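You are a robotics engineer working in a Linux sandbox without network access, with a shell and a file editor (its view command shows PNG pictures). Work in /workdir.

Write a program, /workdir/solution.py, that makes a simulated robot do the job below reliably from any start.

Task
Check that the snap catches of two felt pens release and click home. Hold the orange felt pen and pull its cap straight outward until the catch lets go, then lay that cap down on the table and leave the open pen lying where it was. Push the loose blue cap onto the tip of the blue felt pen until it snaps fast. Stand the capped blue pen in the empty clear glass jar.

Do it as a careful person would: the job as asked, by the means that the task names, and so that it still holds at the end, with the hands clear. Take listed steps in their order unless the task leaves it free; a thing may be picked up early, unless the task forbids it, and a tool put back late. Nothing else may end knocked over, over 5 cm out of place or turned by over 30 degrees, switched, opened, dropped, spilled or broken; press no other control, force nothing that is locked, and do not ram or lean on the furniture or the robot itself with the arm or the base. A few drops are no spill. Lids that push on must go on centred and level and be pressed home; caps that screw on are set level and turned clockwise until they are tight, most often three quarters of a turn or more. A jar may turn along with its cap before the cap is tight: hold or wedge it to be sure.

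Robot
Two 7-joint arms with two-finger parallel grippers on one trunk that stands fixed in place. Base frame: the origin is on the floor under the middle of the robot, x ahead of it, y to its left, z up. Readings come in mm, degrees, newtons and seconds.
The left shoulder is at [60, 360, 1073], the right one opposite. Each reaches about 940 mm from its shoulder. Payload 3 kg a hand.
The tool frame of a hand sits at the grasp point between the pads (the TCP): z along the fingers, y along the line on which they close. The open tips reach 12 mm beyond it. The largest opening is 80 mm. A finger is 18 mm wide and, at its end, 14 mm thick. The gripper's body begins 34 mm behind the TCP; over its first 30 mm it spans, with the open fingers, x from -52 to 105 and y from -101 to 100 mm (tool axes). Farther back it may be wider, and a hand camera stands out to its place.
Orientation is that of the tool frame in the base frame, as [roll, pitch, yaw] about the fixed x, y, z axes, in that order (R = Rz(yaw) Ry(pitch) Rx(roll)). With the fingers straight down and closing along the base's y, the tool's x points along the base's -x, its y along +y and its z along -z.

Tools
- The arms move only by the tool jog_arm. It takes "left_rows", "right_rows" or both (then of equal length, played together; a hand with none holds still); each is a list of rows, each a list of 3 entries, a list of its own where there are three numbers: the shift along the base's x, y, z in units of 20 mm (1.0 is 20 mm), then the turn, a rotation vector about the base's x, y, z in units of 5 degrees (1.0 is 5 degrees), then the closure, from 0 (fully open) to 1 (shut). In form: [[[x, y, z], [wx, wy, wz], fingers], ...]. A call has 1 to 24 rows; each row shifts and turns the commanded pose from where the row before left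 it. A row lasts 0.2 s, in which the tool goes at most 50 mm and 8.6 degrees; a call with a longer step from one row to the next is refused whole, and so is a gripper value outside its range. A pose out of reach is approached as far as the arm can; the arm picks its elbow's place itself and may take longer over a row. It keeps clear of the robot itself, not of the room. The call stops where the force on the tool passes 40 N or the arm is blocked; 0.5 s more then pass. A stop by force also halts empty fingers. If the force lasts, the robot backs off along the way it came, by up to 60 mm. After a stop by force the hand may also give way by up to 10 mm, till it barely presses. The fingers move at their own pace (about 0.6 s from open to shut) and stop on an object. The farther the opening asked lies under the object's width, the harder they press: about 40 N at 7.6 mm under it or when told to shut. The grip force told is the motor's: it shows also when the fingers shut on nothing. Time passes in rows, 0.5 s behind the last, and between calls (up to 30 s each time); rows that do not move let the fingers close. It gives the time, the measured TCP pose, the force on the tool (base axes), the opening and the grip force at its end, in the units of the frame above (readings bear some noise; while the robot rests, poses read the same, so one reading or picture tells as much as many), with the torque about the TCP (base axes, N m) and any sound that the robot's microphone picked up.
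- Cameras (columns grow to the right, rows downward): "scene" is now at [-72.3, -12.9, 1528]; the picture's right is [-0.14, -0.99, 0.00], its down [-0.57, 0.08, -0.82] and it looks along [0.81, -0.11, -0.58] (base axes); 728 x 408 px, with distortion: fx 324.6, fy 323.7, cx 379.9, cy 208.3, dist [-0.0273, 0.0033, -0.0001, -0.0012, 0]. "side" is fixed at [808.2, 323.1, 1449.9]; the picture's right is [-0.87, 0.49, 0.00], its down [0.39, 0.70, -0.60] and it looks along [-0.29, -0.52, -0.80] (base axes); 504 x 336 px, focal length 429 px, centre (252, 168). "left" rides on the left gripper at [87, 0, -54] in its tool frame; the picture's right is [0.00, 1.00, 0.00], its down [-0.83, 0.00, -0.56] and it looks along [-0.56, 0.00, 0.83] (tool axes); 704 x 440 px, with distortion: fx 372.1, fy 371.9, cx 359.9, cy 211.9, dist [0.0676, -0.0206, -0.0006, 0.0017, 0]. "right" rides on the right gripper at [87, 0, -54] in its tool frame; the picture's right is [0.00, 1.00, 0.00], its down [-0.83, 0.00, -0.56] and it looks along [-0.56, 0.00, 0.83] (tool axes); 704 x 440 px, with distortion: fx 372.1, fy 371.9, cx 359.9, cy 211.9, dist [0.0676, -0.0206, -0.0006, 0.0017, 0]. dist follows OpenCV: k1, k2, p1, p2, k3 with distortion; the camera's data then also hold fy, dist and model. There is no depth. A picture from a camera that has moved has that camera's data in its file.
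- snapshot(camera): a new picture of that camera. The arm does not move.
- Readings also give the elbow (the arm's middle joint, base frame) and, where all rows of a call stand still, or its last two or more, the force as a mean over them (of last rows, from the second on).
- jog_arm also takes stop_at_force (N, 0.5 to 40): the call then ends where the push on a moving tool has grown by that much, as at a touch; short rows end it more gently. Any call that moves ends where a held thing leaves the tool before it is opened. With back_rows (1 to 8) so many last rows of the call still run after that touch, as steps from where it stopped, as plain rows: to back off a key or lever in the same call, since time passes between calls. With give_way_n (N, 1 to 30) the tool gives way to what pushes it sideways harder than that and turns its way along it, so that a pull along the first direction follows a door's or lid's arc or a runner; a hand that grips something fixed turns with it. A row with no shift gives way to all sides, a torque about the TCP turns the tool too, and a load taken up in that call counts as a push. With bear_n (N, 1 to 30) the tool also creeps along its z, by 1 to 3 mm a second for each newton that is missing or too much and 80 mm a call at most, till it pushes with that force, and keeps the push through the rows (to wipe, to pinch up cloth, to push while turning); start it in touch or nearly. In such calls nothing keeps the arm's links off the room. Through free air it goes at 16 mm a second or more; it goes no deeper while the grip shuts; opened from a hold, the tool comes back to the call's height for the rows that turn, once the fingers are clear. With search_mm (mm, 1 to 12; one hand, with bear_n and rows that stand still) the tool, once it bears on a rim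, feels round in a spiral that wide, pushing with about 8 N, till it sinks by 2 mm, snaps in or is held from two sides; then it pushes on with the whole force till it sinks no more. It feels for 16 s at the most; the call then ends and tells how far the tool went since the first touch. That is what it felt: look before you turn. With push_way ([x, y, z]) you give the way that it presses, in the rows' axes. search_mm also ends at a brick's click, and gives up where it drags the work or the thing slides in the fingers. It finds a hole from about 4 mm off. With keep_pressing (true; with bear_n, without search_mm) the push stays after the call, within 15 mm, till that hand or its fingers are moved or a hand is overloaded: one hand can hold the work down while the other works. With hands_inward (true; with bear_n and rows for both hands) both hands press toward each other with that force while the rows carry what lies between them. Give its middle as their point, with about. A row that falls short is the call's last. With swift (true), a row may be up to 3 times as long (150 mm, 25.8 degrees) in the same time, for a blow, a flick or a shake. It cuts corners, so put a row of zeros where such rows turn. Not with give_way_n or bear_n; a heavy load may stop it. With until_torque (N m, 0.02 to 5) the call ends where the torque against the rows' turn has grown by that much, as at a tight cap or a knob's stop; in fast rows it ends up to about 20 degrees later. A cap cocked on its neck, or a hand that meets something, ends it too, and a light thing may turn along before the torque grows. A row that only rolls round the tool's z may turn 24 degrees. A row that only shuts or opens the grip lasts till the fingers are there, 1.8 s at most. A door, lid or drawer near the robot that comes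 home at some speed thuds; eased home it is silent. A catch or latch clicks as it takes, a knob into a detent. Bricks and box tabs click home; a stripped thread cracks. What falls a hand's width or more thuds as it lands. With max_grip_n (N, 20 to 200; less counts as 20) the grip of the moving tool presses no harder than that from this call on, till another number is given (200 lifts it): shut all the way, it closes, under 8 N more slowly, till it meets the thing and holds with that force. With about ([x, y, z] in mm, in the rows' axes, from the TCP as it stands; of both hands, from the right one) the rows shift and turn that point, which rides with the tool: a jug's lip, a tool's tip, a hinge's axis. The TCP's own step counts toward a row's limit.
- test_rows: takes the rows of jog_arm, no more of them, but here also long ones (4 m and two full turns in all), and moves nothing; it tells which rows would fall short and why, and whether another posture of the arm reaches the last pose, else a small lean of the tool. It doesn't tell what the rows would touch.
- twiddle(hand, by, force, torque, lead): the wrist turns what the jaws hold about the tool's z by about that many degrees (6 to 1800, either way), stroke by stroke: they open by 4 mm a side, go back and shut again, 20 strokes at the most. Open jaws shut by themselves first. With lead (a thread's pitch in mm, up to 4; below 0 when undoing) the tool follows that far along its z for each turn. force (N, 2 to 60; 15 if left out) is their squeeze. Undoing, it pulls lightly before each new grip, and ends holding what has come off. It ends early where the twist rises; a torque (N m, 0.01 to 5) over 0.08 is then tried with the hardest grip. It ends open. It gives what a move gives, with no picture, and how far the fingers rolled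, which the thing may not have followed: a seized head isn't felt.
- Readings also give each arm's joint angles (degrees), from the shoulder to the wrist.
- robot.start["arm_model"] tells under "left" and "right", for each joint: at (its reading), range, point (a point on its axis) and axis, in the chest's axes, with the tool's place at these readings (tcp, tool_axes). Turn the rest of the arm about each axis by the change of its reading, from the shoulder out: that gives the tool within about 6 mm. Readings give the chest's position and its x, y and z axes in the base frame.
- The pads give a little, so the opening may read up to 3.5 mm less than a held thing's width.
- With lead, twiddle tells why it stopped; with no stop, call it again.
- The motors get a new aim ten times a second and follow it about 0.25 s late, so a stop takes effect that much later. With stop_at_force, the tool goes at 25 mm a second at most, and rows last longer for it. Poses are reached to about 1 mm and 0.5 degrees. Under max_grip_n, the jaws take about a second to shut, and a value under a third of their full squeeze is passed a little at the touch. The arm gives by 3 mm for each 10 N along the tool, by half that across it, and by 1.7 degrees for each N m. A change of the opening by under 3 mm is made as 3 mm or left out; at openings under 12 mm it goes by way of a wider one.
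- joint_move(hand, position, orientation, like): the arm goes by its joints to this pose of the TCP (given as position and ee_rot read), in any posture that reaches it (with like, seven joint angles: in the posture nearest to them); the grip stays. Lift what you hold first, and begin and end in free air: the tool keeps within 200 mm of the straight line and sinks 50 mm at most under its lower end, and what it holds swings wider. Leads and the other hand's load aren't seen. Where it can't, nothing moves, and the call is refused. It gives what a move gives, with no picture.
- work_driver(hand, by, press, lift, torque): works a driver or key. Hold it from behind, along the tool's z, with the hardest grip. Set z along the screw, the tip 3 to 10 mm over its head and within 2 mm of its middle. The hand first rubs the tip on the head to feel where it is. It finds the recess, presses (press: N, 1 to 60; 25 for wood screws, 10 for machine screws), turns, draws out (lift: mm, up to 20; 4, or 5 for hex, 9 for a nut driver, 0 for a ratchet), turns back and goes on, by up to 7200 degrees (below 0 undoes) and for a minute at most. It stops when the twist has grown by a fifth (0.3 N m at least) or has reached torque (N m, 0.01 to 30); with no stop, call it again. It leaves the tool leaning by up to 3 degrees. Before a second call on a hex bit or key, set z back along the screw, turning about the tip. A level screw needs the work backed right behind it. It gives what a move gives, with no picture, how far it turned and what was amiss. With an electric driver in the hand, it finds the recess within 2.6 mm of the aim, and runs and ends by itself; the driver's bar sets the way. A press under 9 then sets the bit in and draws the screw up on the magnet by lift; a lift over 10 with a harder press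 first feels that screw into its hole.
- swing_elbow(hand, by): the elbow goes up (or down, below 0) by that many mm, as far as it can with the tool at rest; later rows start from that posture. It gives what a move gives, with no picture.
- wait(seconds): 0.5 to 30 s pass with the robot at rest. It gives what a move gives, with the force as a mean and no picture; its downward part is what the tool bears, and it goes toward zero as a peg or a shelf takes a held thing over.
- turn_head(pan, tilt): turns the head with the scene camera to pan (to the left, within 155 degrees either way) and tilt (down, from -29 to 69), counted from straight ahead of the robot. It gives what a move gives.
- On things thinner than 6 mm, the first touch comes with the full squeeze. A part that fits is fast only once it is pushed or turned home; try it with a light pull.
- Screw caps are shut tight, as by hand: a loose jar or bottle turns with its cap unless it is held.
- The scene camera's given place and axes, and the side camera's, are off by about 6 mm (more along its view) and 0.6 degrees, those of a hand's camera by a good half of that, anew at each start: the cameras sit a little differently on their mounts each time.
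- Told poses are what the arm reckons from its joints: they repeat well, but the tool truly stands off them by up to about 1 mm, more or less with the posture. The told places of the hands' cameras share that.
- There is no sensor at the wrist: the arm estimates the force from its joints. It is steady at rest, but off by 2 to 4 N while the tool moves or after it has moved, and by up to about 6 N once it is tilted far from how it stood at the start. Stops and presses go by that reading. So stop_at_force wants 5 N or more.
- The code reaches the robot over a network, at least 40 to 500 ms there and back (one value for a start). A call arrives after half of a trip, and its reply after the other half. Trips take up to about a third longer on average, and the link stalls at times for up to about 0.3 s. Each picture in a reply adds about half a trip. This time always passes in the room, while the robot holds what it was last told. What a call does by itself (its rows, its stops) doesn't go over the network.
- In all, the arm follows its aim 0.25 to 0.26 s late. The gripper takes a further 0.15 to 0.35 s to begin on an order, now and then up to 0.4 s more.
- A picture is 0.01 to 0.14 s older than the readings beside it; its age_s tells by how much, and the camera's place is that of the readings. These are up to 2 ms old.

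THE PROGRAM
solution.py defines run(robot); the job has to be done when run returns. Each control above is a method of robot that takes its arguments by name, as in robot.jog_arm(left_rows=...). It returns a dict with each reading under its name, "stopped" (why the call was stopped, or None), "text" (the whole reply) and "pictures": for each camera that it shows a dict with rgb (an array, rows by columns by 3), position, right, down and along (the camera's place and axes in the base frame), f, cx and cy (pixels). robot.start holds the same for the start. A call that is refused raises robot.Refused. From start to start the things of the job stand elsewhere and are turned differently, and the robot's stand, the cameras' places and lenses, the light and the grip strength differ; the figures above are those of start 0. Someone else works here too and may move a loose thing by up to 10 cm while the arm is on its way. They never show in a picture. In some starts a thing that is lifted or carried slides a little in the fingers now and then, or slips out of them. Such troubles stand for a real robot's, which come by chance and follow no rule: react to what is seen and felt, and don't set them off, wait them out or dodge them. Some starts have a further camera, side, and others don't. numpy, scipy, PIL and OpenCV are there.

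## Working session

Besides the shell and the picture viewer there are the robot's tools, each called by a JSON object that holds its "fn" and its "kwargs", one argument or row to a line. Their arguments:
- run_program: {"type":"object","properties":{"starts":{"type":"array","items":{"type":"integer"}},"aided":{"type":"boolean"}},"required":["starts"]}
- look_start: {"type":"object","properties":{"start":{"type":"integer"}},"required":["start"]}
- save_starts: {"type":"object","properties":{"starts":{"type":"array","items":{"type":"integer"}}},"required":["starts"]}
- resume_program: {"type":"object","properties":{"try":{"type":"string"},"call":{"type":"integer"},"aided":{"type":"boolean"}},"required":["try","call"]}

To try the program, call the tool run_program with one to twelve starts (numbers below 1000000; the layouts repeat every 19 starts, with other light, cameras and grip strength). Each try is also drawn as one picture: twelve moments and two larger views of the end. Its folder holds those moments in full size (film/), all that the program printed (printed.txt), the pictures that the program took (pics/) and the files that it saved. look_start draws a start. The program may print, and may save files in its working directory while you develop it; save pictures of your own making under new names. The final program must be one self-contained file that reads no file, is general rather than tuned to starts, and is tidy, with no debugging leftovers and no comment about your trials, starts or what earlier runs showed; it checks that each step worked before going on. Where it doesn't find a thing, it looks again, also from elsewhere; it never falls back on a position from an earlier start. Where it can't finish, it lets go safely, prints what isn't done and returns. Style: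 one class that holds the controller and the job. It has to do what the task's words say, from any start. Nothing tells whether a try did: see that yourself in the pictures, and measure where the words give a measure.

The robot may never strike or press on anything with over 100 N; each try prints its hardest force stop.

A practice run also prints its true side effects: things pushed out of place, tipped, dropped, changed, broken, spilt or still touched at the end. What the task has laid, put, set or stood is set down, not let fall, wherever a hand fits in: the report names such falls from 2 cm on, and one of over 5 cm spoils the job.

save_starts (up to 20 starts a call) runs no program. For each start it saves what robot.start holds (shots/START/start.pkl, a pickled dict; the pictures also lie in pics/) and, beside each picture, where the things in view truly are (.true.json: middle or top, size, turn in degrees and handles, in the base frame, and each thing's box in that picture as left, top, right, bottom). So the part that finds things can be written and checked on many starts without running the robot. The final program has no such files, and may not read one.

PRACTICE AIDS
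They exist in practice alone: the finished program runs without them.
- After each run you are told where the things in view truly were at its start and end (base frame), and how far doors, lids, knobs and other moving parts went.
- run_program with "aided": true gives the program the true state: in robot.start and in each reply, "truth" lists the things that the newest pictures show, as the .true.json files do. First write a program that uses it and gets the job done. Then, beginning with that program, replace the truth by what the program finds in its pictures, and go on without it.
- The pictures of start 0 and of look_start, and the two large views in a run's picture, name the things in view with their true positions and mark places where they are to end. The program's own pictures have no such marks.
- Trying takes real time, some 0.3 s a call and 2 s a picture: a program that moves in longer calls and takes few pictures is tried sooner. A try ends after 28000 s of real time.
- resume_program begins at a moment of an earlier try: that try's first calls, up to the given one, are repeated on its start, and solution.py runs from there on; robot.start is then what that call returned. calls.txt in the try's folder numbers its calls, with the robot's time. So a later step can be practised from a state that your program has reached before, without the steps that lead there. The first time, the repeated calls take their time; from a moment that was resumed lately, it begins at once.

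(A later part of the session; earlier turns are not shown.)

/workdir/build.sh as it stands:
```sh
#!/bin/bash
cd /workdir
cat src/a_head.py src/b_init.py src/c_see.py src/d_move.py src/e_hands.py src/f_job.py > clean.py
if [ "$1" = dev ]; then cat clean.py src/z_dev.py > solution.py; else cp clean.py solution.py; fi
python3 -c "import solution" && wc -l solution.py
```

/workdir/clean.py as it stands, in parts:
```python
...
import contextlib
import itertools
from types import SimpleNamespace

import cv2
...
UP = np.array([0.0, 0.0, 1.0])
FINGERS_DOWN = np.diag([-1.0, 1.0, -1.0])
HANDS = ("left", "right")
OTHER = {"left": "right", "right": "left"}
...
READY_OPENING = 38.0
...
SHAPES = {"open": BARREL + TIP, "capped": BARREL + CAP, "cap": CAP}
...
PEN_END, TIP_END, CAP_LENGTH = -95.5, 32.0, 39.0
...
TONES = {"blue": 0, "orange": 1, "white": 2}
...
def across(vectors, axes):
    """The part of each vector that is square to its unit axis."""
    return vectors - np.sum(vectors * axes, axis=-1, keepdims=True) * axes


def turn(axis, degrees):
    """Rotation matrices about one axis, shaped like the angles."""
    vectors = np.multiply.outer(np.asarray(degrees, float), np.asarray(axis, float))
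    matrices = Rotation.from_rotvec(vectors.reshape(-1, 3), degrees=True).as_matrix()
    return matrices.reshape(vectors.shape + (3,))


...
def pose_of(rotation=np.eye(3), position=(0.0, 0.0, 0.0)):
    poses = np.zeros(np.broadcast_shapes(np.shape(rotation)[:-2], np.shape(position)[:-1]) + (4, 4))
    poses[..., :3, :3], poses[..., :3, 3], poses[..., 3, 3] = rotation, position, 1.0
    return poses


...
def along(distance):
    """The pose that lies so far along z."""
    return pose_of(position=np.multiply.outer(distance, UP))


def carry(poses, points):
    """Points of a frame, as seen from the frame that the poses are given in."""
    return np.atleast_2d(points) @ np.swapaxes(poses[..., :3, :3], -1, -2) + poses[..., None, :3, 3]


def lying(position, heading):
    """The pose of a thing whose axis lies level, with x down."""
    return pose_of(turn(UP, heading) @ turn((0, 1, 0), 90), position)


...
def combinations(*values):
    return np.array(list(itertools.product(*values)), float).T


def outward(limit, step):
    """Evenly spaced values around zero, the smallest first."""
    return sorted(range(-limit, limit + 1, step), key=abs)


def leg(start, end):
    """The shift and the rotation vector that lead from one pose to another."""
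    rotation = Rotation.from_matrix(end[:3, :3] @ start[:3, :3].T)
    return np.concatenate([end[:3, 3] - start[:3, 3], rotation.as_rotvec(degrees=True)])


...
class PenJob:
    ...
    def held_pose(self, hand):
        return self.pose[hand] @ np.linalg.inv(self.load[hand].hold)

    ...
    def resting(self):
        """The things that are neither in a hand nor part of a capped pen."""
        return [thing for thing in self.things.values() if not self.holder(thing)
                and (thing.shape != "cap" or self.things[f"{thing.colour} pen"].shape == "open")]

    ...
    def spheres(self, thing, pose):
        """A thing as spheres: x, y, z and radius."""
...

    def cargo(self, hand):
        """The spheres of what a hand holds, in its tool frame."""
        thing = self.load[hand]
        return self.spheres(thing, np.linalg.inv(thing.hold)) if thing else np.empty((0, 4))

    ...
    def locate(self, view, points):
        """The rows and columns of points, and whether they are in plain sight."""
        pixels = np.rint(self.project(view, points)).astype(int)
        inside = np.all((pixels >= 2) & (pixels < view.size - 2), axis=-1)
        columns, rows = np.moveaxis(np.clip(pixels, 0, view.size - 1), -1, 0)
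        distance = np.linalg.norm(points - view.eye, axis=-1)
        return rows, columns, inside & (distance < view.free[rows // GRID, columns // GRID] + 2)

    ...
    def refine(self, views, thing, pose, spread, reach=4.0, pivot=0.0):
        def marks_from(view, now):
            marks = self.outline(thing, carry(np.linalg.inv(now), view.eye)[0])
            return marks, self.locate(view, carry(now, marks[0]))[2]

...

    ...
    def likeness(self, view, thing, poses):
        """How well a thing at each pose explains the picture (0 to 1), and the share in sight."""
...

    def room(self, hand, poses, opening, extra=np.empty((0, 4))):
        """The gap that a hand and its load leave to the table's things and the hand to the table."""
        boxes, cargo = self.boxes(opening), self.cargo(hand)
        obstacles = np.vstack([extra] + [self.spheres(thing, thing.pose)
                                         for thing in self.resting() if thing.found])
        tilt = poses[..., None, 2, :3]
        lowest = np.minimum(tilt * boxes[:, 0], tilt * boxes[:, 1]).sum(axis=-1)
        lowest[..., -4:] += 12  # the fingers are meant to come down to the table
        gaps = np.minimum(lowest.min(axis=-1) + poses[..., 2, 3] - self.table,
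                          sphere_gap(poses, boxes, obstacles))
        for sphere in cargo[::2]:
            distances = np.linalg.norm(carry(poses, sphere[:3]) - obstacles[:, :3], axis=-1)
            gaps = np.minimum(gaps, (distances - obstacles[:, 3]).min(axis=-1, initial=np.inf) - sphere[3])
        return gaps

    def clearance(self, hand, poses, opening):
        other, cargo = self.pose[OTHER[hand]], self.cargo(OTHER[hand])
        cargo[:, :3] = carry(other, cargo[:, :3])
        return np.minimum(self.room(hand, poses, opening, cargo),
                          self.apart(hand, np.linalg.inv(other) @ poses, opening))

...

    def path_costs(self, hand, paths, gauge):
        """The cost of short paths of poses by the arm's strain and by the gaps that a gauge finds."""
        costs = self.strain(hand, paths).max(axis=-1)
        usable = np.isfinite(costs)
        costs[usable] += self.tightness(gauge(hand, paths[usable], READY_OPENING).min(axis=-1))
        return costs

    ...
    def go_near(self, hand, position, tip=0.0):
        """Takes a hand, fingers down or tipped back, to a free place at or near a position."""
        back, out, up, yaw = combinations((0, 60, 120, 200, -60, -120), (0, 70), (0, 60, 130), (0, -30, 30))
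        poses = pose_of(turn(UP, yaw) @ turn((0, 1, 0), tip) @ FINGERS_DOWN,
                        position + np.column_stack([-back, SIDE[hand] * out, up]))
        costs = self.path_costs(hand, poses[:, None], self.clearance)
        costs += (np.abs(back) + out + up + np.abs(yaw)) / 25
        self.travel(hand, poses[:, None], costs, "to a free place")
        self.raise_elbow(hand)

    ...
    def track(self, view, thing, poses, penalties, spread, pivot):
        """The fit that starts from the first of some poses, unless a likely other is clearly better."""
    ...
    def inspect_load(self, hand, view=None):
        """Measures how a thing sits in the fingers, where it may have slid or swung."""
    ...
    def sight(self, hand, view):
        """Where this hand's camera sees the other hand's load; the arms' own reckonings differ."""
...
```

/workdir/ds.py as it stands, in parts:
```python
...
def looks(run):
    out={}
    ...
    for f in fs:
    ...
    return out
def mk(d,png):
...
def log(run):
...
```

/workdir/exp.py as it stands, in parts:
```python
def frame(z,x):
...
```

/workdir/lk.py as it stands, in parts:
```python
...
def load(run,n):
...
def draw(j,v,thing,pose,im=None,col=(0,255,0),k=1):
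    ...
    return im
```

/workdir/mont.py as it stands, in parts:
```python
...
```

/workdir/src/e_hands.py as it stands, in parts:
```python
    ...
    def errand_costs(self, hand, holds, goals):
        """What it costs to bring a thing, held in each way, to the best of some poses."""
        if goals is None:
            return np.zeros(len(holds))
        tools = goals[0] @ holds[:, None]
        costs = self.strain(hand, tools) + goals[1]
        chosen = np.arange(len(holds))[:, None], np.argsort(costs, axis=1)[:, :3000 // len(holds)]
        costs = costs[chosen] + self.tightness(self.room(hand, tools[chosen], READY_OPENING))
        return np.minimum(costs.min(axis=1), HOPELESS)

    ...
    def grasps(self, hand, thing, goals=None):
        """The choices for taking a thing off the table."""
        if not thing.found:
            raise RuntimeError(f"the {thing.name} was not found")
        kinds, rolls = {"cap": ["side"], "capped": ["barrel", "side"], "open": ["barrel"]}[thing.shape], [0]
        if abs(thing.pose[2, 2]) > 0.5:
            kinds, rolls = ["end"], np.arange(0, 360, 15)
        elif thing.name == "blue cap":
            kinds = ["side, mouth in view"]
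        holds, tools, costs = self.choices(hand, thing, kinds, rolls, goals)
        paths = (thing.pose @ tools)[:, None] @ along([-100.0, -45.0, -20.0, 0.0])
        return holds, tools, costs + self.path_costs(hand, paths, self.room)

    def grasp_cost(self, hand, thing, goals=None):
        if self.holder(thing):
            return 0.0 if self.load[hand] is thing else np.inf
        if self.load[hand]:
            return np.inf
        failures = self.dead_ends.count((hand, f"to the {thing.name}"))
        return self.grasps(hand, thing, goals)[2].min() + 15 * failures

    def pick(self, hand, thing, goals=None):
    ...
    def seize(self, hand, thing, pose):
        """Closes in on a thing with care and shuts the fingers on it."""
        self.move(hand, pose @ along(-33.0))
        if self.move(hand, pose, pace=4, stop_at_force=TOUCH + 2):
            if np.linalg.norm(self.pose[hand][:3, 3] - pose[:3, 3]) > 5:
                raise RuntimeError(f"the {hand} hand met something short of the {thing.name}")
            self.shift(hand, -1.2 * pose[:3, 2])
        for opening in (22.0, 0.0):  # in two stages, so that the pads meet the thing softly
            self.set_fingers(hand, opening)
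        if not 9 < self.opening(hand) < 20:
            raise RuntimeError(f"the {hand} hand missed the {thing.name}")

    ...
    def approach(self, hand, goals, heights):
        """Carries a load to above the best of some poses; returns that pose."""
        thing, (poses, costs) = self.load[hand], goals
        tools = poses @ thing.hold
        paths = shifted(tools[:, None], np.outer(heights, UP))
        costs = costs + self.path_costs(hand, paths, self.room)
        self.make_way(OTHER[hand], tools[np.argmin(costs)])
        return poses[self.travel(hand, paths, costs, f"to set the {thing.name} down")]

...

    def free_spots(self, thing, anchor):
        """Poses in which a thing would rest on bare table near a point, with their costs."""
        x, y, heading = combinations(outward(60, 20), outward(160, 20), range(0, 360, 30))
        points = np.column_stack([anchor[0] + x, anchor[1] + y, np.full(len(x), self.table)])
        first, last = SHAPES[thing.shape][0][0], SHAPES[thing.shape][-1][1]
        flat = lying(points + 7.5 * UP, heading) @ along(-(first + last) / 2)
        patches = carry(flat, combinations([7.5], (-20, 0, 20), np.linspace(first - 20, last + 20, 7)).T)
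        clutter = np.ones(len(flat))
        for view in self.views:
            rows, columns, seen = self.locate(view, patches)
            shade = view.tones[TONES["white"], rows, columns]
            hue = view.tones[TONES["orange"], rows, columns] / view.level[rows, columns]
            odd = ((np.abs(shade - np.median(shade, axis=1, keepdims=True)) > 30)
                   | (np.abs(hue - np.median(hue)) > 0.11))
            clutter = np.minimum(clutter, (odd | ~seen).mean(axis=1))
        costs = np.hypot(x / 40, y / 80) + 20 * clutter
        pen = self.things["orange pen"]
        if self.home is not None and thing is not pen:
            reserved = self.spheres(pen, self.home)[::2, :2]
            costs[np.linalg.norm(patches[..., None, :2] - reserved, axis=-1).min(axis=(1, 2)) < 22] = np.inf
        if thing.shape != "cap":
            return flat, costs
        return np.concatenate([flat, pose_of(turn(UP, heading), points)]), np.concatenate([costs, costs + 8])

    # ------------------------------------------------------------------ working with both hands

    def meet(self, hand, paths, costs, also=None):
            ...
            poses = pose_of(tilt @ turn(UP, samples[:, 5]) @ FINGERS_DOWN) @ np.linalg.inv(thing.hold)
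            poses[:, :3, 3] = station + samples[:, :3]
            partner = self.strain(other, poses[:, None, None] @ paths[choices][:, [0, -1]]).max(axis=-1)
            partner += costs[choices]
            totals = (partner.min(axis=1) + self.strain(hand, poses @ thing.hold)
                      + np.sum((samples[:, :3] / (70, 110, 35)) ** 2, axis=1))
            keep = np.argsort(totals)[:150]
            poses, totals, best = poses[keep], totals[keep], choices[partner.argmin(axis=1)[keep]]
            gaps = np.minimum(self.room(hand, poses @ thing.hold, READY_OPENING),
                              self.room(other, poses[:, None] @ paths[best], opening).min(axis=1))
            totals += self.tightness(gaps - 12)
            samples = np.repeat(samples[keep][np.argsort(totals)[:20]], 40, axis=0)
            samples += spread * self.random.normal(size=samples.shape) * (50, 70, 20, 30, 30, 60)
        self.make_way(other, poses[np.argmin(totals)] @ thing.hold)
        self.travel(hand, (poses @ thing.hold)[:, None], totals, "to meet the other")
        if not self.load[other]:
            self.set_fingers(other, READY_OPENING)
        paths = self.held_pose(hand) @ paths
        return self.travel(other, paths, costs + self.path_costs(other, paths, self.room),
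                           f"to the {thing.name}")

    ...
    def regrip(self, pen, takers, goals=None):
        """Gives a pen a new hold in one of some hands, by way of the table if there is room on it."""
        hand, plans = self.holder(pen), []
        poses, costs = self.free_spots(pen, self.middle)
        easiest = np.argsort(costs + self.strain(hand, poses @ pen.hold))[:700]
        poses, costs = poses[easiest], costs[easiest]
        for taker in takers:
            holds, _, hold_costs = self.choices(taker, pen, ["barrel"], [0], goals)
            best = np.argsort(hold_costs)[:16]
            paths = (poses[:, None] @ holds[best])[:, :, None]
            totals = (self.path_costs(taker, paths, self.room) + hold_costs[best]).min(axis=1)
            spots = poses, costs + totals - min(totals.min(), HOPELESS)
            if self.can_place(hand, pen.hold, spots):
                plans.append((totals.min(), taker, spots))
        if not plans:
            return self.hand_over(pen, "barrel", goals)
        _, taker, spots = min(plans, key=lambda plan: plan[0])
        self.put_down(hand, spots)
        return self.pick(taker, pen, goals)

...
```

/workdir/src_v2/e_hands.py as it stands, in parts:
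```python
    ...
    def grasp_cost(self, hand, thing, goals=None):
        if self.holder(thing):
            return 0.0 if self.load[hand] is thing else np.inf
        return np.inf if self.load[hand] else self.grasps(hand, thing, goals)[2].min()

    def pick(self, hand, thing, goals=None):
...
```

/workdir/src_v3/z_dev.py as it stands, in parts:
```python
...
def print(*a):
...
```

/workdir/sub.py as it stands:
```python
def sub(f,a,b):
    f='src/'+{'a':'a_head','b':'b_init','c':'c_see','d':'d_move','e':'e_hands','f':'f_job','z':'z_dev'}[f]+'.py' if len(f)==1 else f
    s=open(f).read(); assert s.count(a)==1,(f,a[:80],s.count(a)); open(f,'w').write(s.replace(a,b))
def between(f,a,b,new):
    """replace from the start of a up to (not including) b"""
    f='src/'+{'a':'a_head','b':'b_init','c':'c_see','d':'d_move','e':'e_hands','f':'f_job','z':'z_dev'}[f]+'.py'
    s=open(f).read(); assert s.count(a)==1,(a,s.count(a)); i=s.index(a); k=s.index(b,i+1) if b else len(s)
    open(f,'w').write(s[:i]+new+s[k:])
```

View /workdir/m.png

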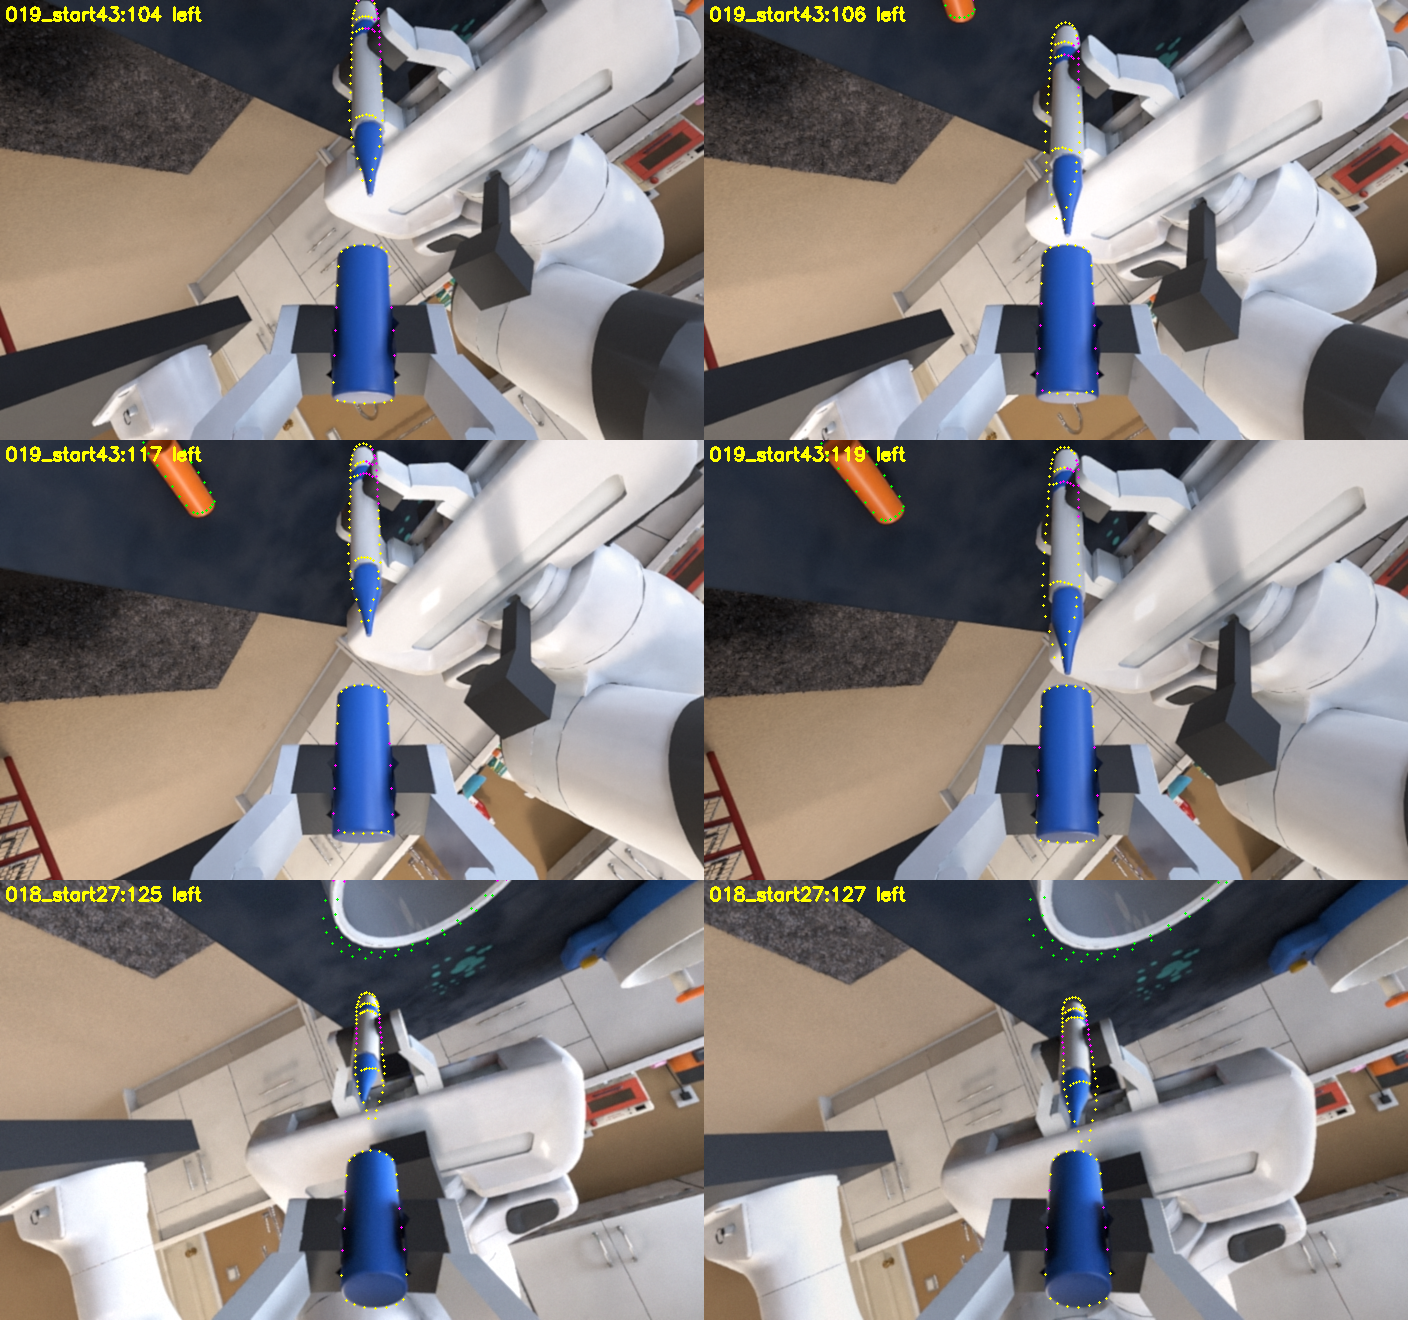

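```bash
cd /workdir; cat e_load.py; cat > q2.py <<'E'
from lk import *
from mont import mont
ims=[]
for a in sys.argv[1:]:
    r,n=a.split(':'); j,v,d=load('runs/'+r,int(n)); h=d['hand']
    k=3; im=cv2.resize(v.rgb,None,fx=k,fy=k,interpolation=cv2.INTER_CUBIC)
    if j.load[h]:
        s=j.inspect_load(h,v); draw(j,v,j.load[h],j.held_pose(h),im,(0,255,0),k); print(a,'own',s)
    if j.load[OTHER[h]]:
        try:
            p=j.sight(h,v); draw(j,v,j.load[OTHER[h]],p,im,(255,255,0),k); print(leg(j.held_pose(OTHER[h]),p).round(1))
        except RuntimeError as e: print(e)
    ims.append(im[:,280*k:450*k])
Image.fromarray(np.hstack(ims)).save('m.png')
E
python3 q2.py 018_start27:124 018_start27:125 018_start27:127; grep -n -A22 "did not snap" runs/018_start27/log.txt | cut -c1-200
```

```text
from ds import *
rng=np.random.default_rng(1); R={}; B={}
for run in sorted(sum((glob.glob(f'runs/{a}') for a in sys.argv[1:] if a!='v'),[])):
    L=looks(run); first=True
    for n,s in log(run):
        if s.startswith('seized'): first=True
        m=re.match(r'inspect (\w+) ',s)
        if not m or not first: continue
        first=False
        j,v=mk(*L[n]); h=m.group(1); t=j.load[h]; h0=t.hold.copy(); sup=j.inspect_load(h,v); A=t.hold.copy()
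        e,a=truth(L[n][0],t,j.held_pose(h)); g=leg(np.linalg.inv(h0),np.linalg.inv(A))
        kind=t.shape+(' end' if abs(h0[2,2])>.6 else ' side' if h0[2,3]>0 else ' barrel')+(' +' if np.linalg.inv(h0)[0,2]>0 else ' -')
        R.setdefault(kind,[]).append([sup,a,*g[[0,2,4]]])
        if abs(a)>3 or np.abs(g).max()>4: print(run,n,kind,f'sup {sup:.2f} tilt err {a:.1f}',g.round(1),'err',e.round(1))
        for k in range(4):
            p=pose_of(turn((0,1,0),rng.normal()*7),(rng.normal()*5,0,rng.normal()*4))
            t.hold=A@p; j.inspect_load(h,v); g=leg(np.linalg.inv(A),np.linalg.inv(t.hold)); B.setdefault(kind,[]).append([np.linalg.norm(g[:3]),abs(g[4])])
for k,x in sorted(R.items()):
    x=np.array(x); b=np.array(B[k]); print(k,len(x),'sup',np.percentile(x[:,0],[5,50]).round(2),'rms tilt,x,z,swing',np.sqrt(np.nanmean(x[:,1:]**2,0)).round(1),'| perturbed pos',np.percentile(b[:,0],[50,80,95]).round(1),'ang',np.percentile(b[:,1],[50,80,95]).round(1))
018_start27:124 own 0.8648648648648649
the right hand's camera can't make out the blue cap
018_start27:125 own 0.95
[-1.7  0.6 -2.  -1.3 -0.8  0.8]
018_start27:127 own 1.0
[-2.5  0.3 -0.9 -1.4 -0.8  0.8]
94:Setback: the blue cap did not snap on.
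95-[ 161.8 #130 cpu   17] >> recover
96-[ 161.8 #130 cpu   17] >> survey
97-[ 161.8 #130 cpu   17] >> push_cap_on
98-[ 161.8 #130 cpu   17] >> meet right
99-[ 166.5 #132 cpu   17]    travel left to a free place cost 0.0 (min 0.0) [645. 226. 810.] z [ 0. -0. -1.] x [-1.  0. -0.] d 514 bend 70 q7 13 q [ -4  33  16 115 -16  33  24]
100-[ 167.7 #134 cpu   17]    travel right to meet the other cost 1.9 (min 1.9) [652. -65. 832.] z [ 0.21  0.65 -0.73] x [-0.21 -0.7  -0.68] d 504 bend 46 q7 -82 q [-20  48  48 116  35   6 -98]
101-[ 172.5 #136 cpu   17]    travel left to the blue pen cost 0.8 (min 0.8) [677.  24. 926.] z [-0.18 -0.63 -0.76] x [ 0.54  0.58 -0.61] d 598 bend 79 q7 -119 q [-29  62  66  94 -18  48 -99]
102-[ 172.5 #137 cpu   17]    inspect right blue pen sup 0.72 change [ 1.7  0.   0.2 -0.   1.5  0.1] at [653.1 -58.2 834.5] ax [0.19 0.65 0.73]
103-[ 172.5 #138 cpu   17]    inspect left blue cap sup 1.00 change [ 0.3  0.  -0.  -0.1  0.3 -0. ] at [674.3  17.2 919. ] ax [0.17 0.63 0.75]
104-[ 172.5 #138 cpu   18]    sight left [-1.1  1.1 -2.4 -1.4 -0.4  0.7] at [652.4 -57.7 832.6] ax [0.18 0.67 0.72]
105-[ 174.6 #140 cpu   18]    inspect left blue cap sup 1.00 change [-0.5 -0.   0.2 -0.  -0.1  0. ] at [669.6   3.9 900. ] ax [0.19 0.67 0.72]
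106-[ 174.6 #140 cpu   18]    sight left [-1.9  0.6 -2.1 -1.7 -0.2  0.6] at [652.4 -57.5 832.8] ax [0.18 0.67 0.71]
107-[ 180.2 #143 cpu   18]    shift 4.0 [0.0, 0.5, -1.8] [-2.3, -2.7, -0.5]
108-[ 181.4 #144 cpu   18]    shift 4.0 [-0.4, 2.8, 1.8] [-1.6, -6.3, -4.4]
109-[ 182.7 #145 cpu   18]    shift 4.0 [-0.1, 5.1, 4.5] [-2.0, -9.4, -7.2]
110-[ 183.9 #146 cpu   18]    shift 4.0 [-0.5, 7.5, 8.1] [-1.9, -12.0, -10.1]
111-[ 183.9 #147 cpu   18]    stopped None heard snap
112-[ 185.2 #147 cpu   18]    shift 4.0 [-0.8, 8.6, 9.6] [-1.3, -12.1, -12.5]
113-[ 186.6 #148 cpu   18]    shift 9.4 [1.5, 2.3, 1.8] [-0.9, -6.9, -5.1]
114-[ 187.7 #149 cpu   18]    shift 3.9 [0.7, 0.3, -1.3] [-1.4, -5.4, -2.5]
115-[ 188.5 #150 cpu   18]    shift 2.0 [1.0, -1.0, -2.2] [-1.5, -3.4, -1.3]
116-[ 188.5 #150 cpu   18]    let go right [651.  -65.  831.5] [-1.5, -3.4, -1.3] 
```

View /workdir/m.png

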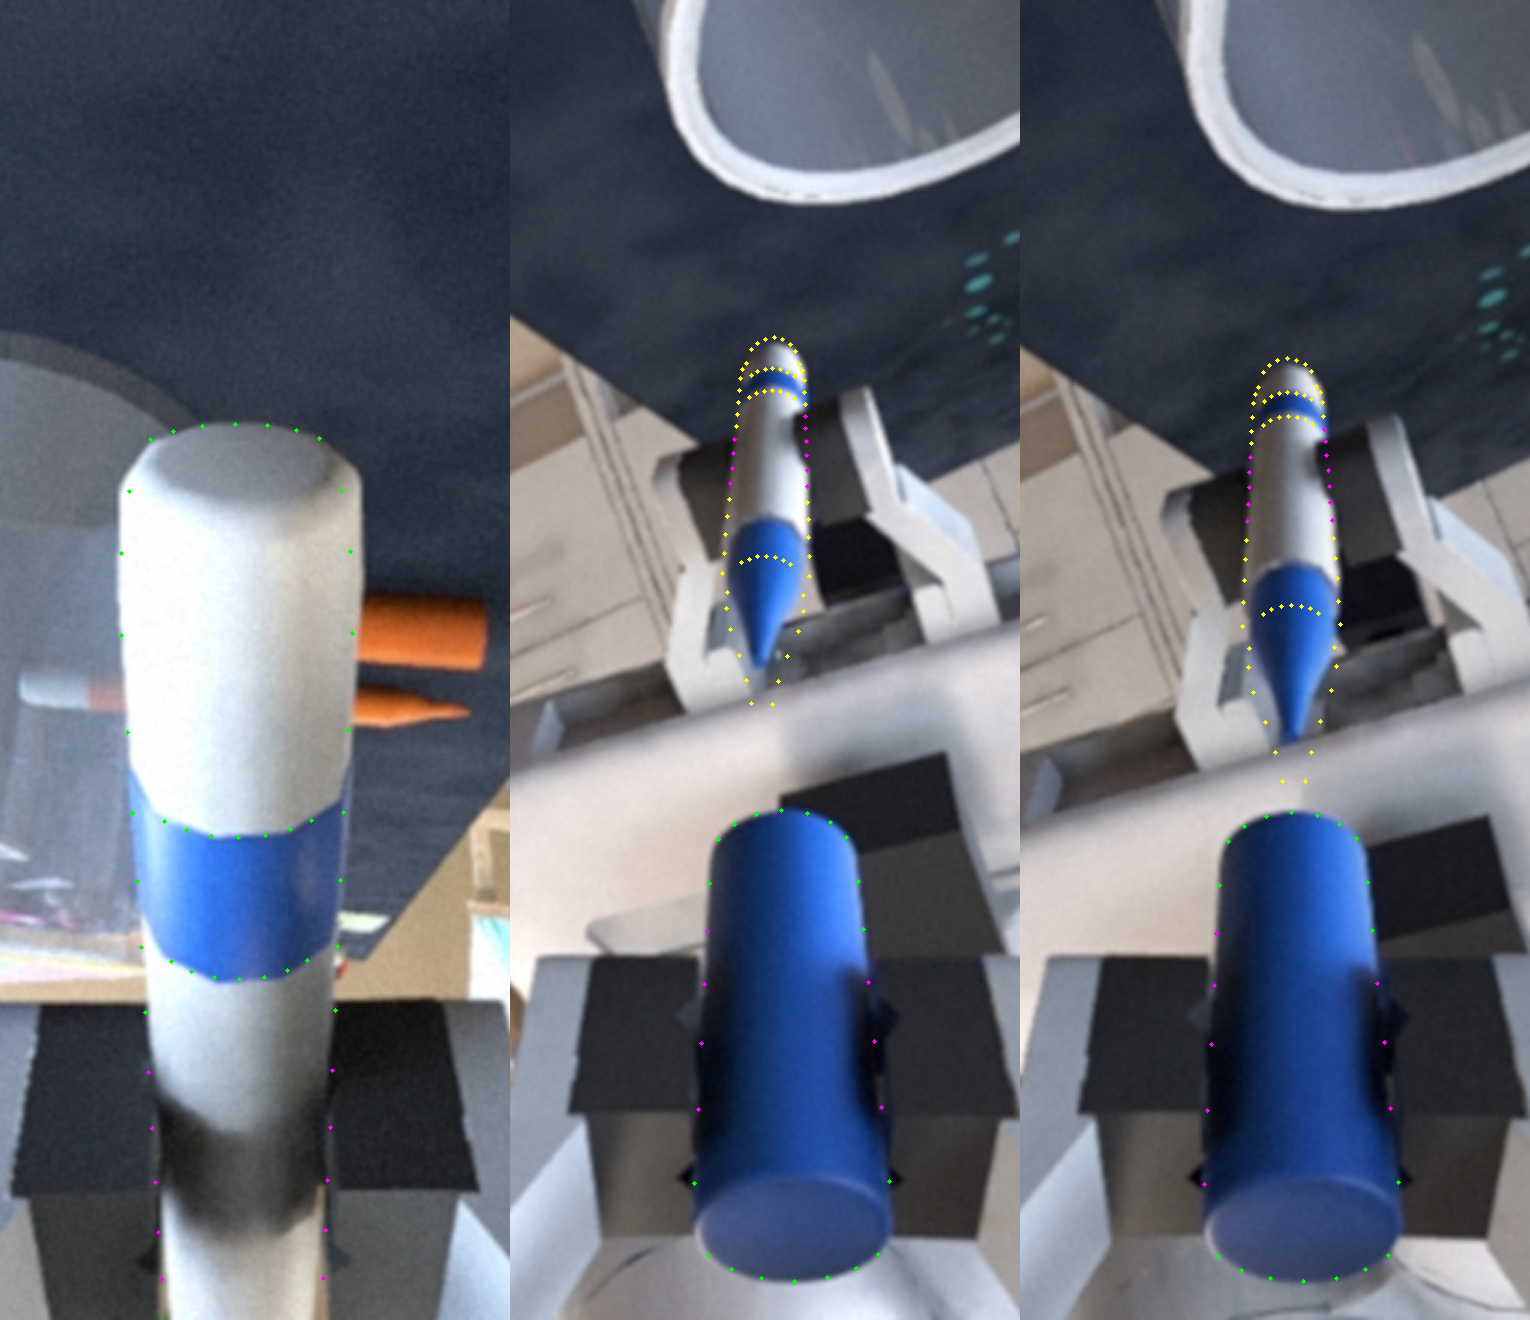

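```bash
cd /workdir; cat ds.py; cp -r src src_v4
```

```text
"""offline evaluation on stored looks"""
from lk import *
import re,time
def looks(run):
    out={}
    fs=sorted(glob.glob(f'{run}/look*.pkl')); cnt={'left':0,'right':0}
    pics={h:sorted(glob.glob(f'{run}/pics/*_{h}.png')) for h in HANDS}
    for f in fs:
        d=pickle.load(open(f,'rb')); h=d['hand']; cnt[h]+=1
        out[int(f[-7:-4])]=(d,pics[h][cnt[h]])
    return out
def mk(d,png):
    import copy; d=copy.deepcopy(d)
    j=PenJob.__new__(PenJob); j.__dict__.update(d['state']); j.reading=d['reading']; j.views=[]
    j.shoulder={h:np.array([60,360*SIDE[h],1073.]) for h in HANDS}
    pic=dict(d['pic']); pic['rgb']=np.array(Image.open(png).convert('RGB'))
    v=j.view_of(d['hand'],pic); v.rgb=pic['rgb']; return j,v
def log(run):
    f=f'{run}/log.txt' if os.path.exists(f'{run}/log.txt') else f'{run}/printed.txt'
    for l in open(f):
        m=re.match(r'\[ *[\d.]+ #(\d+) cpu *\d+\] +(.*)',l)
        if m: yield int(m.group(1)),m.group(2)
def truth(d,thing,pose):
    c=carry(pose,{'jar':JAR_HEIGHT/2,'cap':19.5}.get(thing.shape,-31.7)*UP)[0]
    nm={'jar':'water jar','cap':'felt pen lid'}.get(thing.shape,'felt pen')
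    L=[t for t in d['truth'] or [] if t['name']==nm and 'centre' in t]
    if not L: return np.full(3,np.nan),np.nan
    t=min(L,key=lambda t:np.linalg.norm(np.array(t['centre'])-c))
    return c-t['centre'],np.degrees(np.arccos(np.clip(pose[2,2],-1,1)))-t['tilt']
```

```bash
cd /workdir; cp clean.py clean_old.py; cat > ed2.py <<'E'
from sub import *
between('e','    def track(','    def inspect_load(','''    def track(self, view, thing, poses, penalties, spread, pivot):
        """The fit that starts from the first of some poses, unless a likely other is clearly better."""
        scores = np.prod(self.likeness(view, thing, poses), axis=0)
        likeliest = np.argsort(penalties - scores / max(scores.max(), 1e-6))[:4]
        best, bar = (poses[0], 0.0), 0.3
        for index, reach in itertools.product((0, *likeliest), (5.0, 1.5)):
            pose, _ = self.refine([view], thing, poses[index], spread, reach, pivot)
            pose, support = self.refine([view], thing, pose, np.divide(spread, 2), 1.0, pivot)
            if support - penalties[index] > bar:
                best, bar = (pose, support), support - penalties[index] + 0.04
        return best

''')
between('e','    def sight(','    # ------------------------------------------------------------------ taking and','''    def sight(self, hand, view):
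        """Where this hand's camera sees the other hand's load; the arms' own reckonings differ."""
        thing = self.load[OTHER[hand]]
        *shift, swung = combinations(*[outward(12, 3)] * 3, outward(8, 4))
        slips = pose_of(turn((0, 1, 0), swung), np.transpose(shift))
        pose, support = self.track(view, thing, self.pose[OTHER[hand]] @ slips @ np.linalg.inv(thing.hold),
                                   np.linalg.norm([*shift, swung], axis=0) / 100, (4, 4, 4, 1.5, 1.5), 0.0)
        if support < 0.4:
            raise RuntimeError(f"the {hand} hand's camera can't make out the {thing.name}")
        return pose

''')
E
python3 ed2.py; ./build.sh dev; cat > e_sight.py <<'E'
from ds import *
import importlib.util, copy
sp=importlib.util.spec_from_file_location('old','clean_old.py'); old=importlib.util.module_from_spec(sp); sp.loader.exec_module(old)
def run1(j,v,h,what,cls):
    k=copy.copy(j); k.__class__=cls; k.things=copy.deepcopy(j.things); k.load={a:(k.things[b.name] if b else None) for a,b in j.load.items()}
    box=[]; f=k.track
    def tr(*a):
        r=f(*a); box.append(r); return r
    k.track=tr
    try: k.sight(h,v) if what=='sight' else k.inspect_load(h,v)
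    except RuntimeError: pass
    return box[0]
R={}
for run in sorted(sum((glob.glob(f'runs/{a}') for a in sys.argv[2:]),[])):
    L=looks(run)
    for n,s in log(run):
        m=re.match(r'(sight|inspect) (\w+) ',s)
        if not m or m.group(1) not in sys.argv[1]: continue
        j,v=mk(*L[n]); what,h=m.groups(); t=j.load[h if what=='inspect' else OTHER[h]]
        a=run1(j,v,h,what,old.PenJob); t0=time.time(); b=run1(j,v,h,what,PenJob); t0=time.time()-t0
        z=TIP_END if t.shape=='open' else 0
        g=leg(a[0]@along(z),b[0]@along(z)); lat=np.linalg.norm(across(g[:3],a[0][:3,2]))
        R.setdefault((what,t.name,t.shape),[]).append([a[1],b[1],lat,t0])
        if lat>2: print(run,n,what,t.name,t.shape,f'sup {a[1]:.2f} -> {b[1]:.2f}',g.round(1),flush=True)
for k,x in sorted(R.items()):
    x=np.array(x); print(k,len(x),'old',np.percentile(x[:,0],[0,5,50]).round(2),'new',np.percentile(x[:,1],[0,5,50]).round(2),'lat',np.percentile(x[:,2],[50,90,100]).round(1),'t',x[:,3].mean().round(2))
E
(time python3 e_sight.py sight '018*' '019*') > o1.txt 2>&1 & (time python3 e_sight.py inspect '018*' '019*') > o2.txt 2>&1; wait; cat o1.txt o2.txt
```

```text
1493 solution.py
runs/018_start27 125 sight blue pen open sup 0.60 -> 0.92 [ 2.9  0.4 -7.  -4.   1.2 -1.4]
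runs/018_start27 127 sight blue pen open sup 0.57 -> 0.93 [ 2.3 -1.7 -7.1 -3.6  1.  -1.2]
runs/018_start27 138 sight blue pen open sup 0.73 -> 0.93 [ 1.5  0.5 -4.1 -2.1  1.1 -0.5]
runs/018_start27 140 sight blue pen open sup 0.72 -> 0.92 [ 1.  -0.2 -3.9 -1.9  1.  -0.5]
('sight', 'blue pen', 'open') 50 old [0.57 0.71 0.94] new [0.77 0.83 0.94] lat [0.3 1.3 6.1] t 0.31
('sight', 'orange pen', 'capped') 48 old [0.74 0.79 0.89] new [0.77 0.78 0.89] lat [0.1 0.2 0.6] t 0.34

real	0m53.584s
user	0m52.917s
sys	0m0.159s
runs/018_start28 56 inspect orange pen open sup 0.73 -> 0.85 [-2.6 -0.2 -2.6  0.1 -2.5  0.1]
runs/018_start40 117 inspect blue cap cap sup 0.94 -> 1.00 [ 1.2  0.7  3.2  0.2  0.9 -0.3]
runs/019_start43 82 inspect blue cap cap sup 0.75 -> 0.83 [ 2.3 -4.2 -3.   0.2  0.2  0. ]
runs/019_start43 104 inspect blue cap cap sup 0.78 -> 1.00 [ 2.   5.4  1.4 -0.2  0.1 -0.2]
runs/019_start43 106 inspect blue cap cap sup 0.83 -> 0.95 [ 2.   5.4  1.5 -0.2  0.1 -0.2]
runs/019_start51 104 inspect blue cap cap sup 0.78 -> 0.94 [ 0.7 -2.5 -1.5  0.7  0.2 -0. ]
('inspect', 'blue cap', 'cap') 76 old [0.61 0.71 0.95] new [0.61 0.71 0.96] lat [0. 0. 5.] t 0.16
('inspect', 'blue pen', 'capped') 115 old [0.41 0.66 0.91] new [0.53 0.66 0.91] lat [0.  0.  0.9] t 0.32
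('inspect', 'blue pen', 'open') 74 old [0.59 0.68 0.81] new [0.59 0.68 0.81] lat [0.  0.  1.9] t 0.31
('inspect', 'orange cap', 'cap') 24 old [0.56 0.58 0.92] new [0.56 0.58 0.92] lat [0. 0. 0.] t 0.16
('inspect', 'orange pen', 'capped') 48 old [0.72 0.73 0.9 ] new [0.72 0.73 0.9 ] lat [0. 0. 0.] t 0.33
('inspect', 'orange pen', 'open') 30 old [0.5  0.67 0.82] new [0.5  0.67 0.82] lat [0.  0.  2.6] t 0.31

real	2m58.582s
user	2m57.205s
sys	0m0.353s
```

```bash
cd /workdir; cat > slips.py <<'E'
import glob,re,os
for f in sorted(glob.glob('runs/0*/log.txt')):
    L=open(f).read().split('\n')
    for i,l in enumerate(L):
        m=re.match(r'Setback: the (.*) slipped out of the (\w+)',l)
        if m:
            st=[x for x in L[:i] if '>>' in x][-1]; sz=[x for x in L[:i] if 'seized' in x][-1]
            lg=next((x for x in L[i:] if 'let go '+m.group(2) in x),'')
            dt=next((x for x in L[i:] if 'detect '+m.group(1) in x and float(x.split(m.group(1))[1].split()[0])>.6),'')
            print(f.split('/')[1],m.group(1),m.group(2),'| seized',sz[1:7],'|',st[1:7],st.split('>>')[1],'|',lg[1:7],lg.split(m.group(2))[-1].split(']')[0],'->',dt.split(' at ')[-1][:55])
E
python3 slips.py; ls -d runs/0* | wc -l
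```

```text
010_start1 orange pen left | seized   15.9 |   17.3  meet left |   21.6  [668.7 134.5 843.7 -> [715.8 147.7 726.3] ax [-1.  -0.1 -0. ] err [-0.2  0.7 
010_start12 blue cap left | seized   84.8 |   86.2  meet right |   89.2  [649.6 130.9 803.  -> [576.   28.3 727.3] ax [-0.94  0.33  0.  ] err [-5.   1
010_start18 blue cap left | seized   94.5 |   83.7  pick left blue cap |   95.8  [652.4 -29.8 793.8 -> [656.5 -38.2 730.4] ax [-0.6  0.8  0. ] err [ 7.5 -8.2 
010_start18 blue cap left | seized  111.7 |  103.1  pick left blue cap |  113.2  [651.8 -30.2 791.6 -> [656.4 -38.9 730.7] ax [-0.58  0.81 -0.  ] err [ 6.4 -7
011_start20 blue cap left | seized  144.7 |  131.7  pick left blue cap |  146.3  [700.1 -81.2 792.5 -> [701.4 -85.6 738.2] ax [-0.  0.  1.] err [ 3.4 -3.6 -0.
011_start23 blue cap left | seized  104.6 |  106.2  meet right |  110.1  [696.5 243.7 810.5 -> [712.9 215.6 727.1] ax [ 0.98  0.18 -0.  ] err [-0.1  0
018_start27 blue pen right | seized  113.4 |  114.8  meet right |  122.1  [ 662.  -154.7  818.6 -> [751.4 -85.2 726.9] ax [-0.61  0.79 -0.  ]
018_start28 blue cap left | seized  131.3 |  133.0  meet right |  138.1  [653.9 270.1 809.4 -> [644.6 269.5 740. ] ax [-0. -0.  1.]
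019_start55 blue cap left | seized   94.2 |   95.6  pick right blue pen |   99.1  [668.4 136.8 790.  -> [690.7 124.4 729.3] ax [ 1.    0.04 -0.  ]
72
```

```bash
cd /workdir; cat > ed3.py <<'E'
from sub import *
sub('a','import itertools\n','import itertools\nfrom functools import partial\n')
sub('b','''        """The spheres of what a hand holds, in its tool frame."""
        thing = self.load[hand]
''','''        """The spheres of what a hand holds, in its tool frame; None stands for any empty hand."""
        thing = self.load.get(hand)
''')
sub('b','''    def cargo(self, hand):''','''    def obstacles(self):
        return np.vstack([NOTHING] + [self.spheres(thing, thing.pose)
                                      for thing in self.resting() if thing.found])

    def cargo(self, hand):''')
sub('b','if thing else np.empty((0, 4))','if thing else NOTHING')
sub('a','FINGERS_DOWN = ','NOTHING = np.empty((0, 4))  # no spheres\nFINGERS_DOWN = ')
sub('d','def room(self, hand, poses, opening, extra=np.empty((0, 4))):','def room(self, hand, poses, opening=READY_OPENING, extra=NOTHING):')
sub('d','''        obstacles = np.vstack([extra] + [self.spheres(thing, thing.pose)
                                         for thing in self.resting() if thing.found])
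''','''        obstacles = np.vstack([extra, self.obstacles()])
''')
sub('d','def clearance(self, hand, poses, opening):\n','def clearance(self, hand, poses, opening=READY_OPENING):\n        """The gap to the table\'s things and to the other hand where it now is."""\n')
sub('d','''paths, gauge):
        """The cost of short paths of poses by the arm's strain and by the gaps that a gauge finds."""
''','''paths, gauge=None):
        """The cost of short paths of poses by the arm's strain and by the gaps that a gauge finds."""
        gauge = gauge or partial(self.room, hand)
''')
sub('d','gauge(hand, paths[usable], READY_OPENING)','gauge(paths[usable])')
sub('d','poses[:, None], self.clearance)','poses[:, None], partial(self.clearance, hand))')
sub('e','self.room(hand, tools[chosen], READY_OPENING)','self.room(hand, tools[chosen])')
sub('e','return holds, tools, costs + self.path_costs(hand, paths, self.room)','''costs += 15 * self.dead_ends.count((hand, f"to the {thing.name}"))
        return holds, tools, costs + self.path_costs(hand, paths, partial(self.room, None))''')
sub('e','''        if self.load[hand]:
            return np.inf
        failures = self.dead_ends.count((hand, f"to the {thing.name}"))
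        return self.grasps(hand, thing, goals)[2].min() + 15 * failures
''','''        return np.inf if self.load[hand] else self.grasps(hand, thing, goals)[2].min()
''')
sub('e','costs = costs + self.path_costs(hand, paths, self.room)','costs = costs + self.path_costs(hand, paths)')
sub('e','self.room(hand, poses @ thing.hold, READY_OPENING),','self.room(hand, poses @ thing.hold),')
sub('e','''costs + self.path_costs(other, paths, self.room),
                           f"to the {thing.name}")''','''costs + self.path_costs(other, paths), f"to the other's {thing.name}")''')
sub('e','self.path_costs(taker, paths, self.room)','self.path_costs(taker, paths)')
sub('e','''> 5:
                raise RuntimeError(f"the {hand} hand met''','''> 5:
                self.dead_ends.append((hand, f"to the {thing.name}"))
                raise RuntimeError(f"the {hand} hand met''')
between('e','    def free_spots(','        pen = self.things["orange pen"]\n        if self.home is not None and thing','''    def clutter(self, patches):
        """The share of each patch of points that the last survey does not show as bare table."""
        shares = np.ones(len(patches))
        for view in self.views:
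            rows, columns, seen = self.locate(view, patches)
            shade = view.tones[TONES["white"], rows, columns]
            hue = view.tones[TONES["orange"], rows, columns] / view.level[rows, columns]
            odd = ((np.abs(shade - np.median(shade, axis=1, keepdims=True)) > 30)
                   | (np.abs(hue - np.median(hue)) > 0.11))
            shares = np.minimum(shares, (odd | ~seen).mean(axis=1))
        return shares

    def free_spots(self, thing, anchor):
        """Poses in which a thing would rest on bare table near a point, with their costs."""
        x, y, heading = combinations(outward(60, 20), outward(160, 20), range(0, 360, 30))
        points = np.column_stack([anchor[0] + x, anchor[1] + y, np.full(len(x), self.table)])
        first, last = SHAPES[thing.shape][0][0], SHAPES[thing.shape][-1][1]
        flat = lying(points + 7.5 * UP, heading) @ along(-(first + last) / 2)
        patches = carry(flat, combinations([7.5], (-20, 0, 20), np.linspace(first - 20, last + 20, 7)).T)
        costs = np.hypot(x / 40, y / 80) + 20 * self.clutter(patches)
''')
sub('e','''    # ------------------------------------------------------------------ working with both hands
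''','''    def shoves(self, own):
        """Shifts along the table that take some spheres into the open past the rest, with their costs."""
        heading, length = combinations(range(0, 360, 15), (35, 65, 95))
        shifts, others = turn(UP, heading)[..., 0] * length[:, None], self.obstacles()
        tracks = own[:, :3] + shifts[:, None, None] * np.linspace(0, 1, 9)[:, None, None]
        gaps = (np.linalg.norm(tracks[..., None, :2] - others[:, :2], axis=-1) - own[:, 3:]).min(axis=2)
        passing = (gaps - others[:, 3]).min(axis=-1, initial=4)
        cramped = (self.table + 40 + others[:, 2] * 0 + (others[:, 2] - self.table) - self.table - gaps[:, -1]).max(axis=-1, initial=0)
        ends = (tracks[:, -1] - self.middle) * (1, 1, 0)
        margins = combinations((-20, 0, 20), (-20, 0, 20), [0]).T
        patches = self.middle + (ends[:, ::3, None] + margins).reshape(len(ends), -1, 3)
        x, y, _ = ends.mean(axis=1).T
        costs = (np.maximum(passing[:, 0] - passing.min(axis=1), 0) ** 2 / 2 + cramped / 3
                 + np.maximum(x / 50, -x / 25) ** 2 + (y / 150) ** 2 + 20 * self.clutter(patches))
        return shifts, costs

    def nudge(self, hand, thing):
        """Pushes a thing that the fingers can't get round out into the open, with a shut hand."""

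    # ------------------------------------------------------------------ working with both hands
''')
E
python3 ed3.py; grep -n "def shoves" -A24 src/e_hands.py
```

```text
283:    def shoves(self, own):
284-        """Shifts along the table that take some spheres into the open past the rest, with their costs."""
285-        heading, length = combinations(range(0, 360, 15), (35, 65, 95))
286-        shifts, others = turn(UP, heading)[..., 0] * length[:, None], self.obstacles()
287-        tracks = own[:, :3] + shifts[:, None, None] * np.linspace(0, 1, 9)[:, None, None]
288-        gaps = (np.linalg.norm(tracks[..., None, :2] - others[:, :2], axis=-1) - own[:, 3:]).min(axis=2)
289-        passing = (gaps - others[:, 3]).min(axis=-1, initial=4)
290-        cramped = (self.table + 40 + others[:, 2] * 0 + (others[:, 2] - self.table) - self.table - gaps[:, -1]).max(axis=-1, initial=0)
291-        ends = (tracks[:, -1] - self.middle) * (1, 1, 0)
292-        margins = combinations((-20, 0, 20), (-20, 0, 20), [0]).T
293-        patches = self.middle + (ends[:, ::3, None] + margins).reshape(len(ends), -1, 3)
294-        x, y, _ = ends.mean(axis=1).T
295-        costs = (np.maximum(passing[:, 0] - passing.min(axis=1), 0) ** 2 / 2 + cramped / 3
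296-                 + np.maximum(x / 50, -x / 25) ** 2 + (y / 150) ** 2 + 20 * self.clutter(patches))
297-        return shifts, costs
298-
299-    def nudge(self, hand, thing):
300-        """Pushes a thing that the fingers can't get round out into the open, with a shut hand."""
301-
302-    # ------------------------------------------------------------------ working with both hands
303-
304-    def meet(self, hand, paths, costs, also=None):
305-        """Presents a hand's load to the other hand and brings that one to the start of a path.
306-
307-        paths: for each choice, the other tool's poses in the frame of the load. also: poses in that
```

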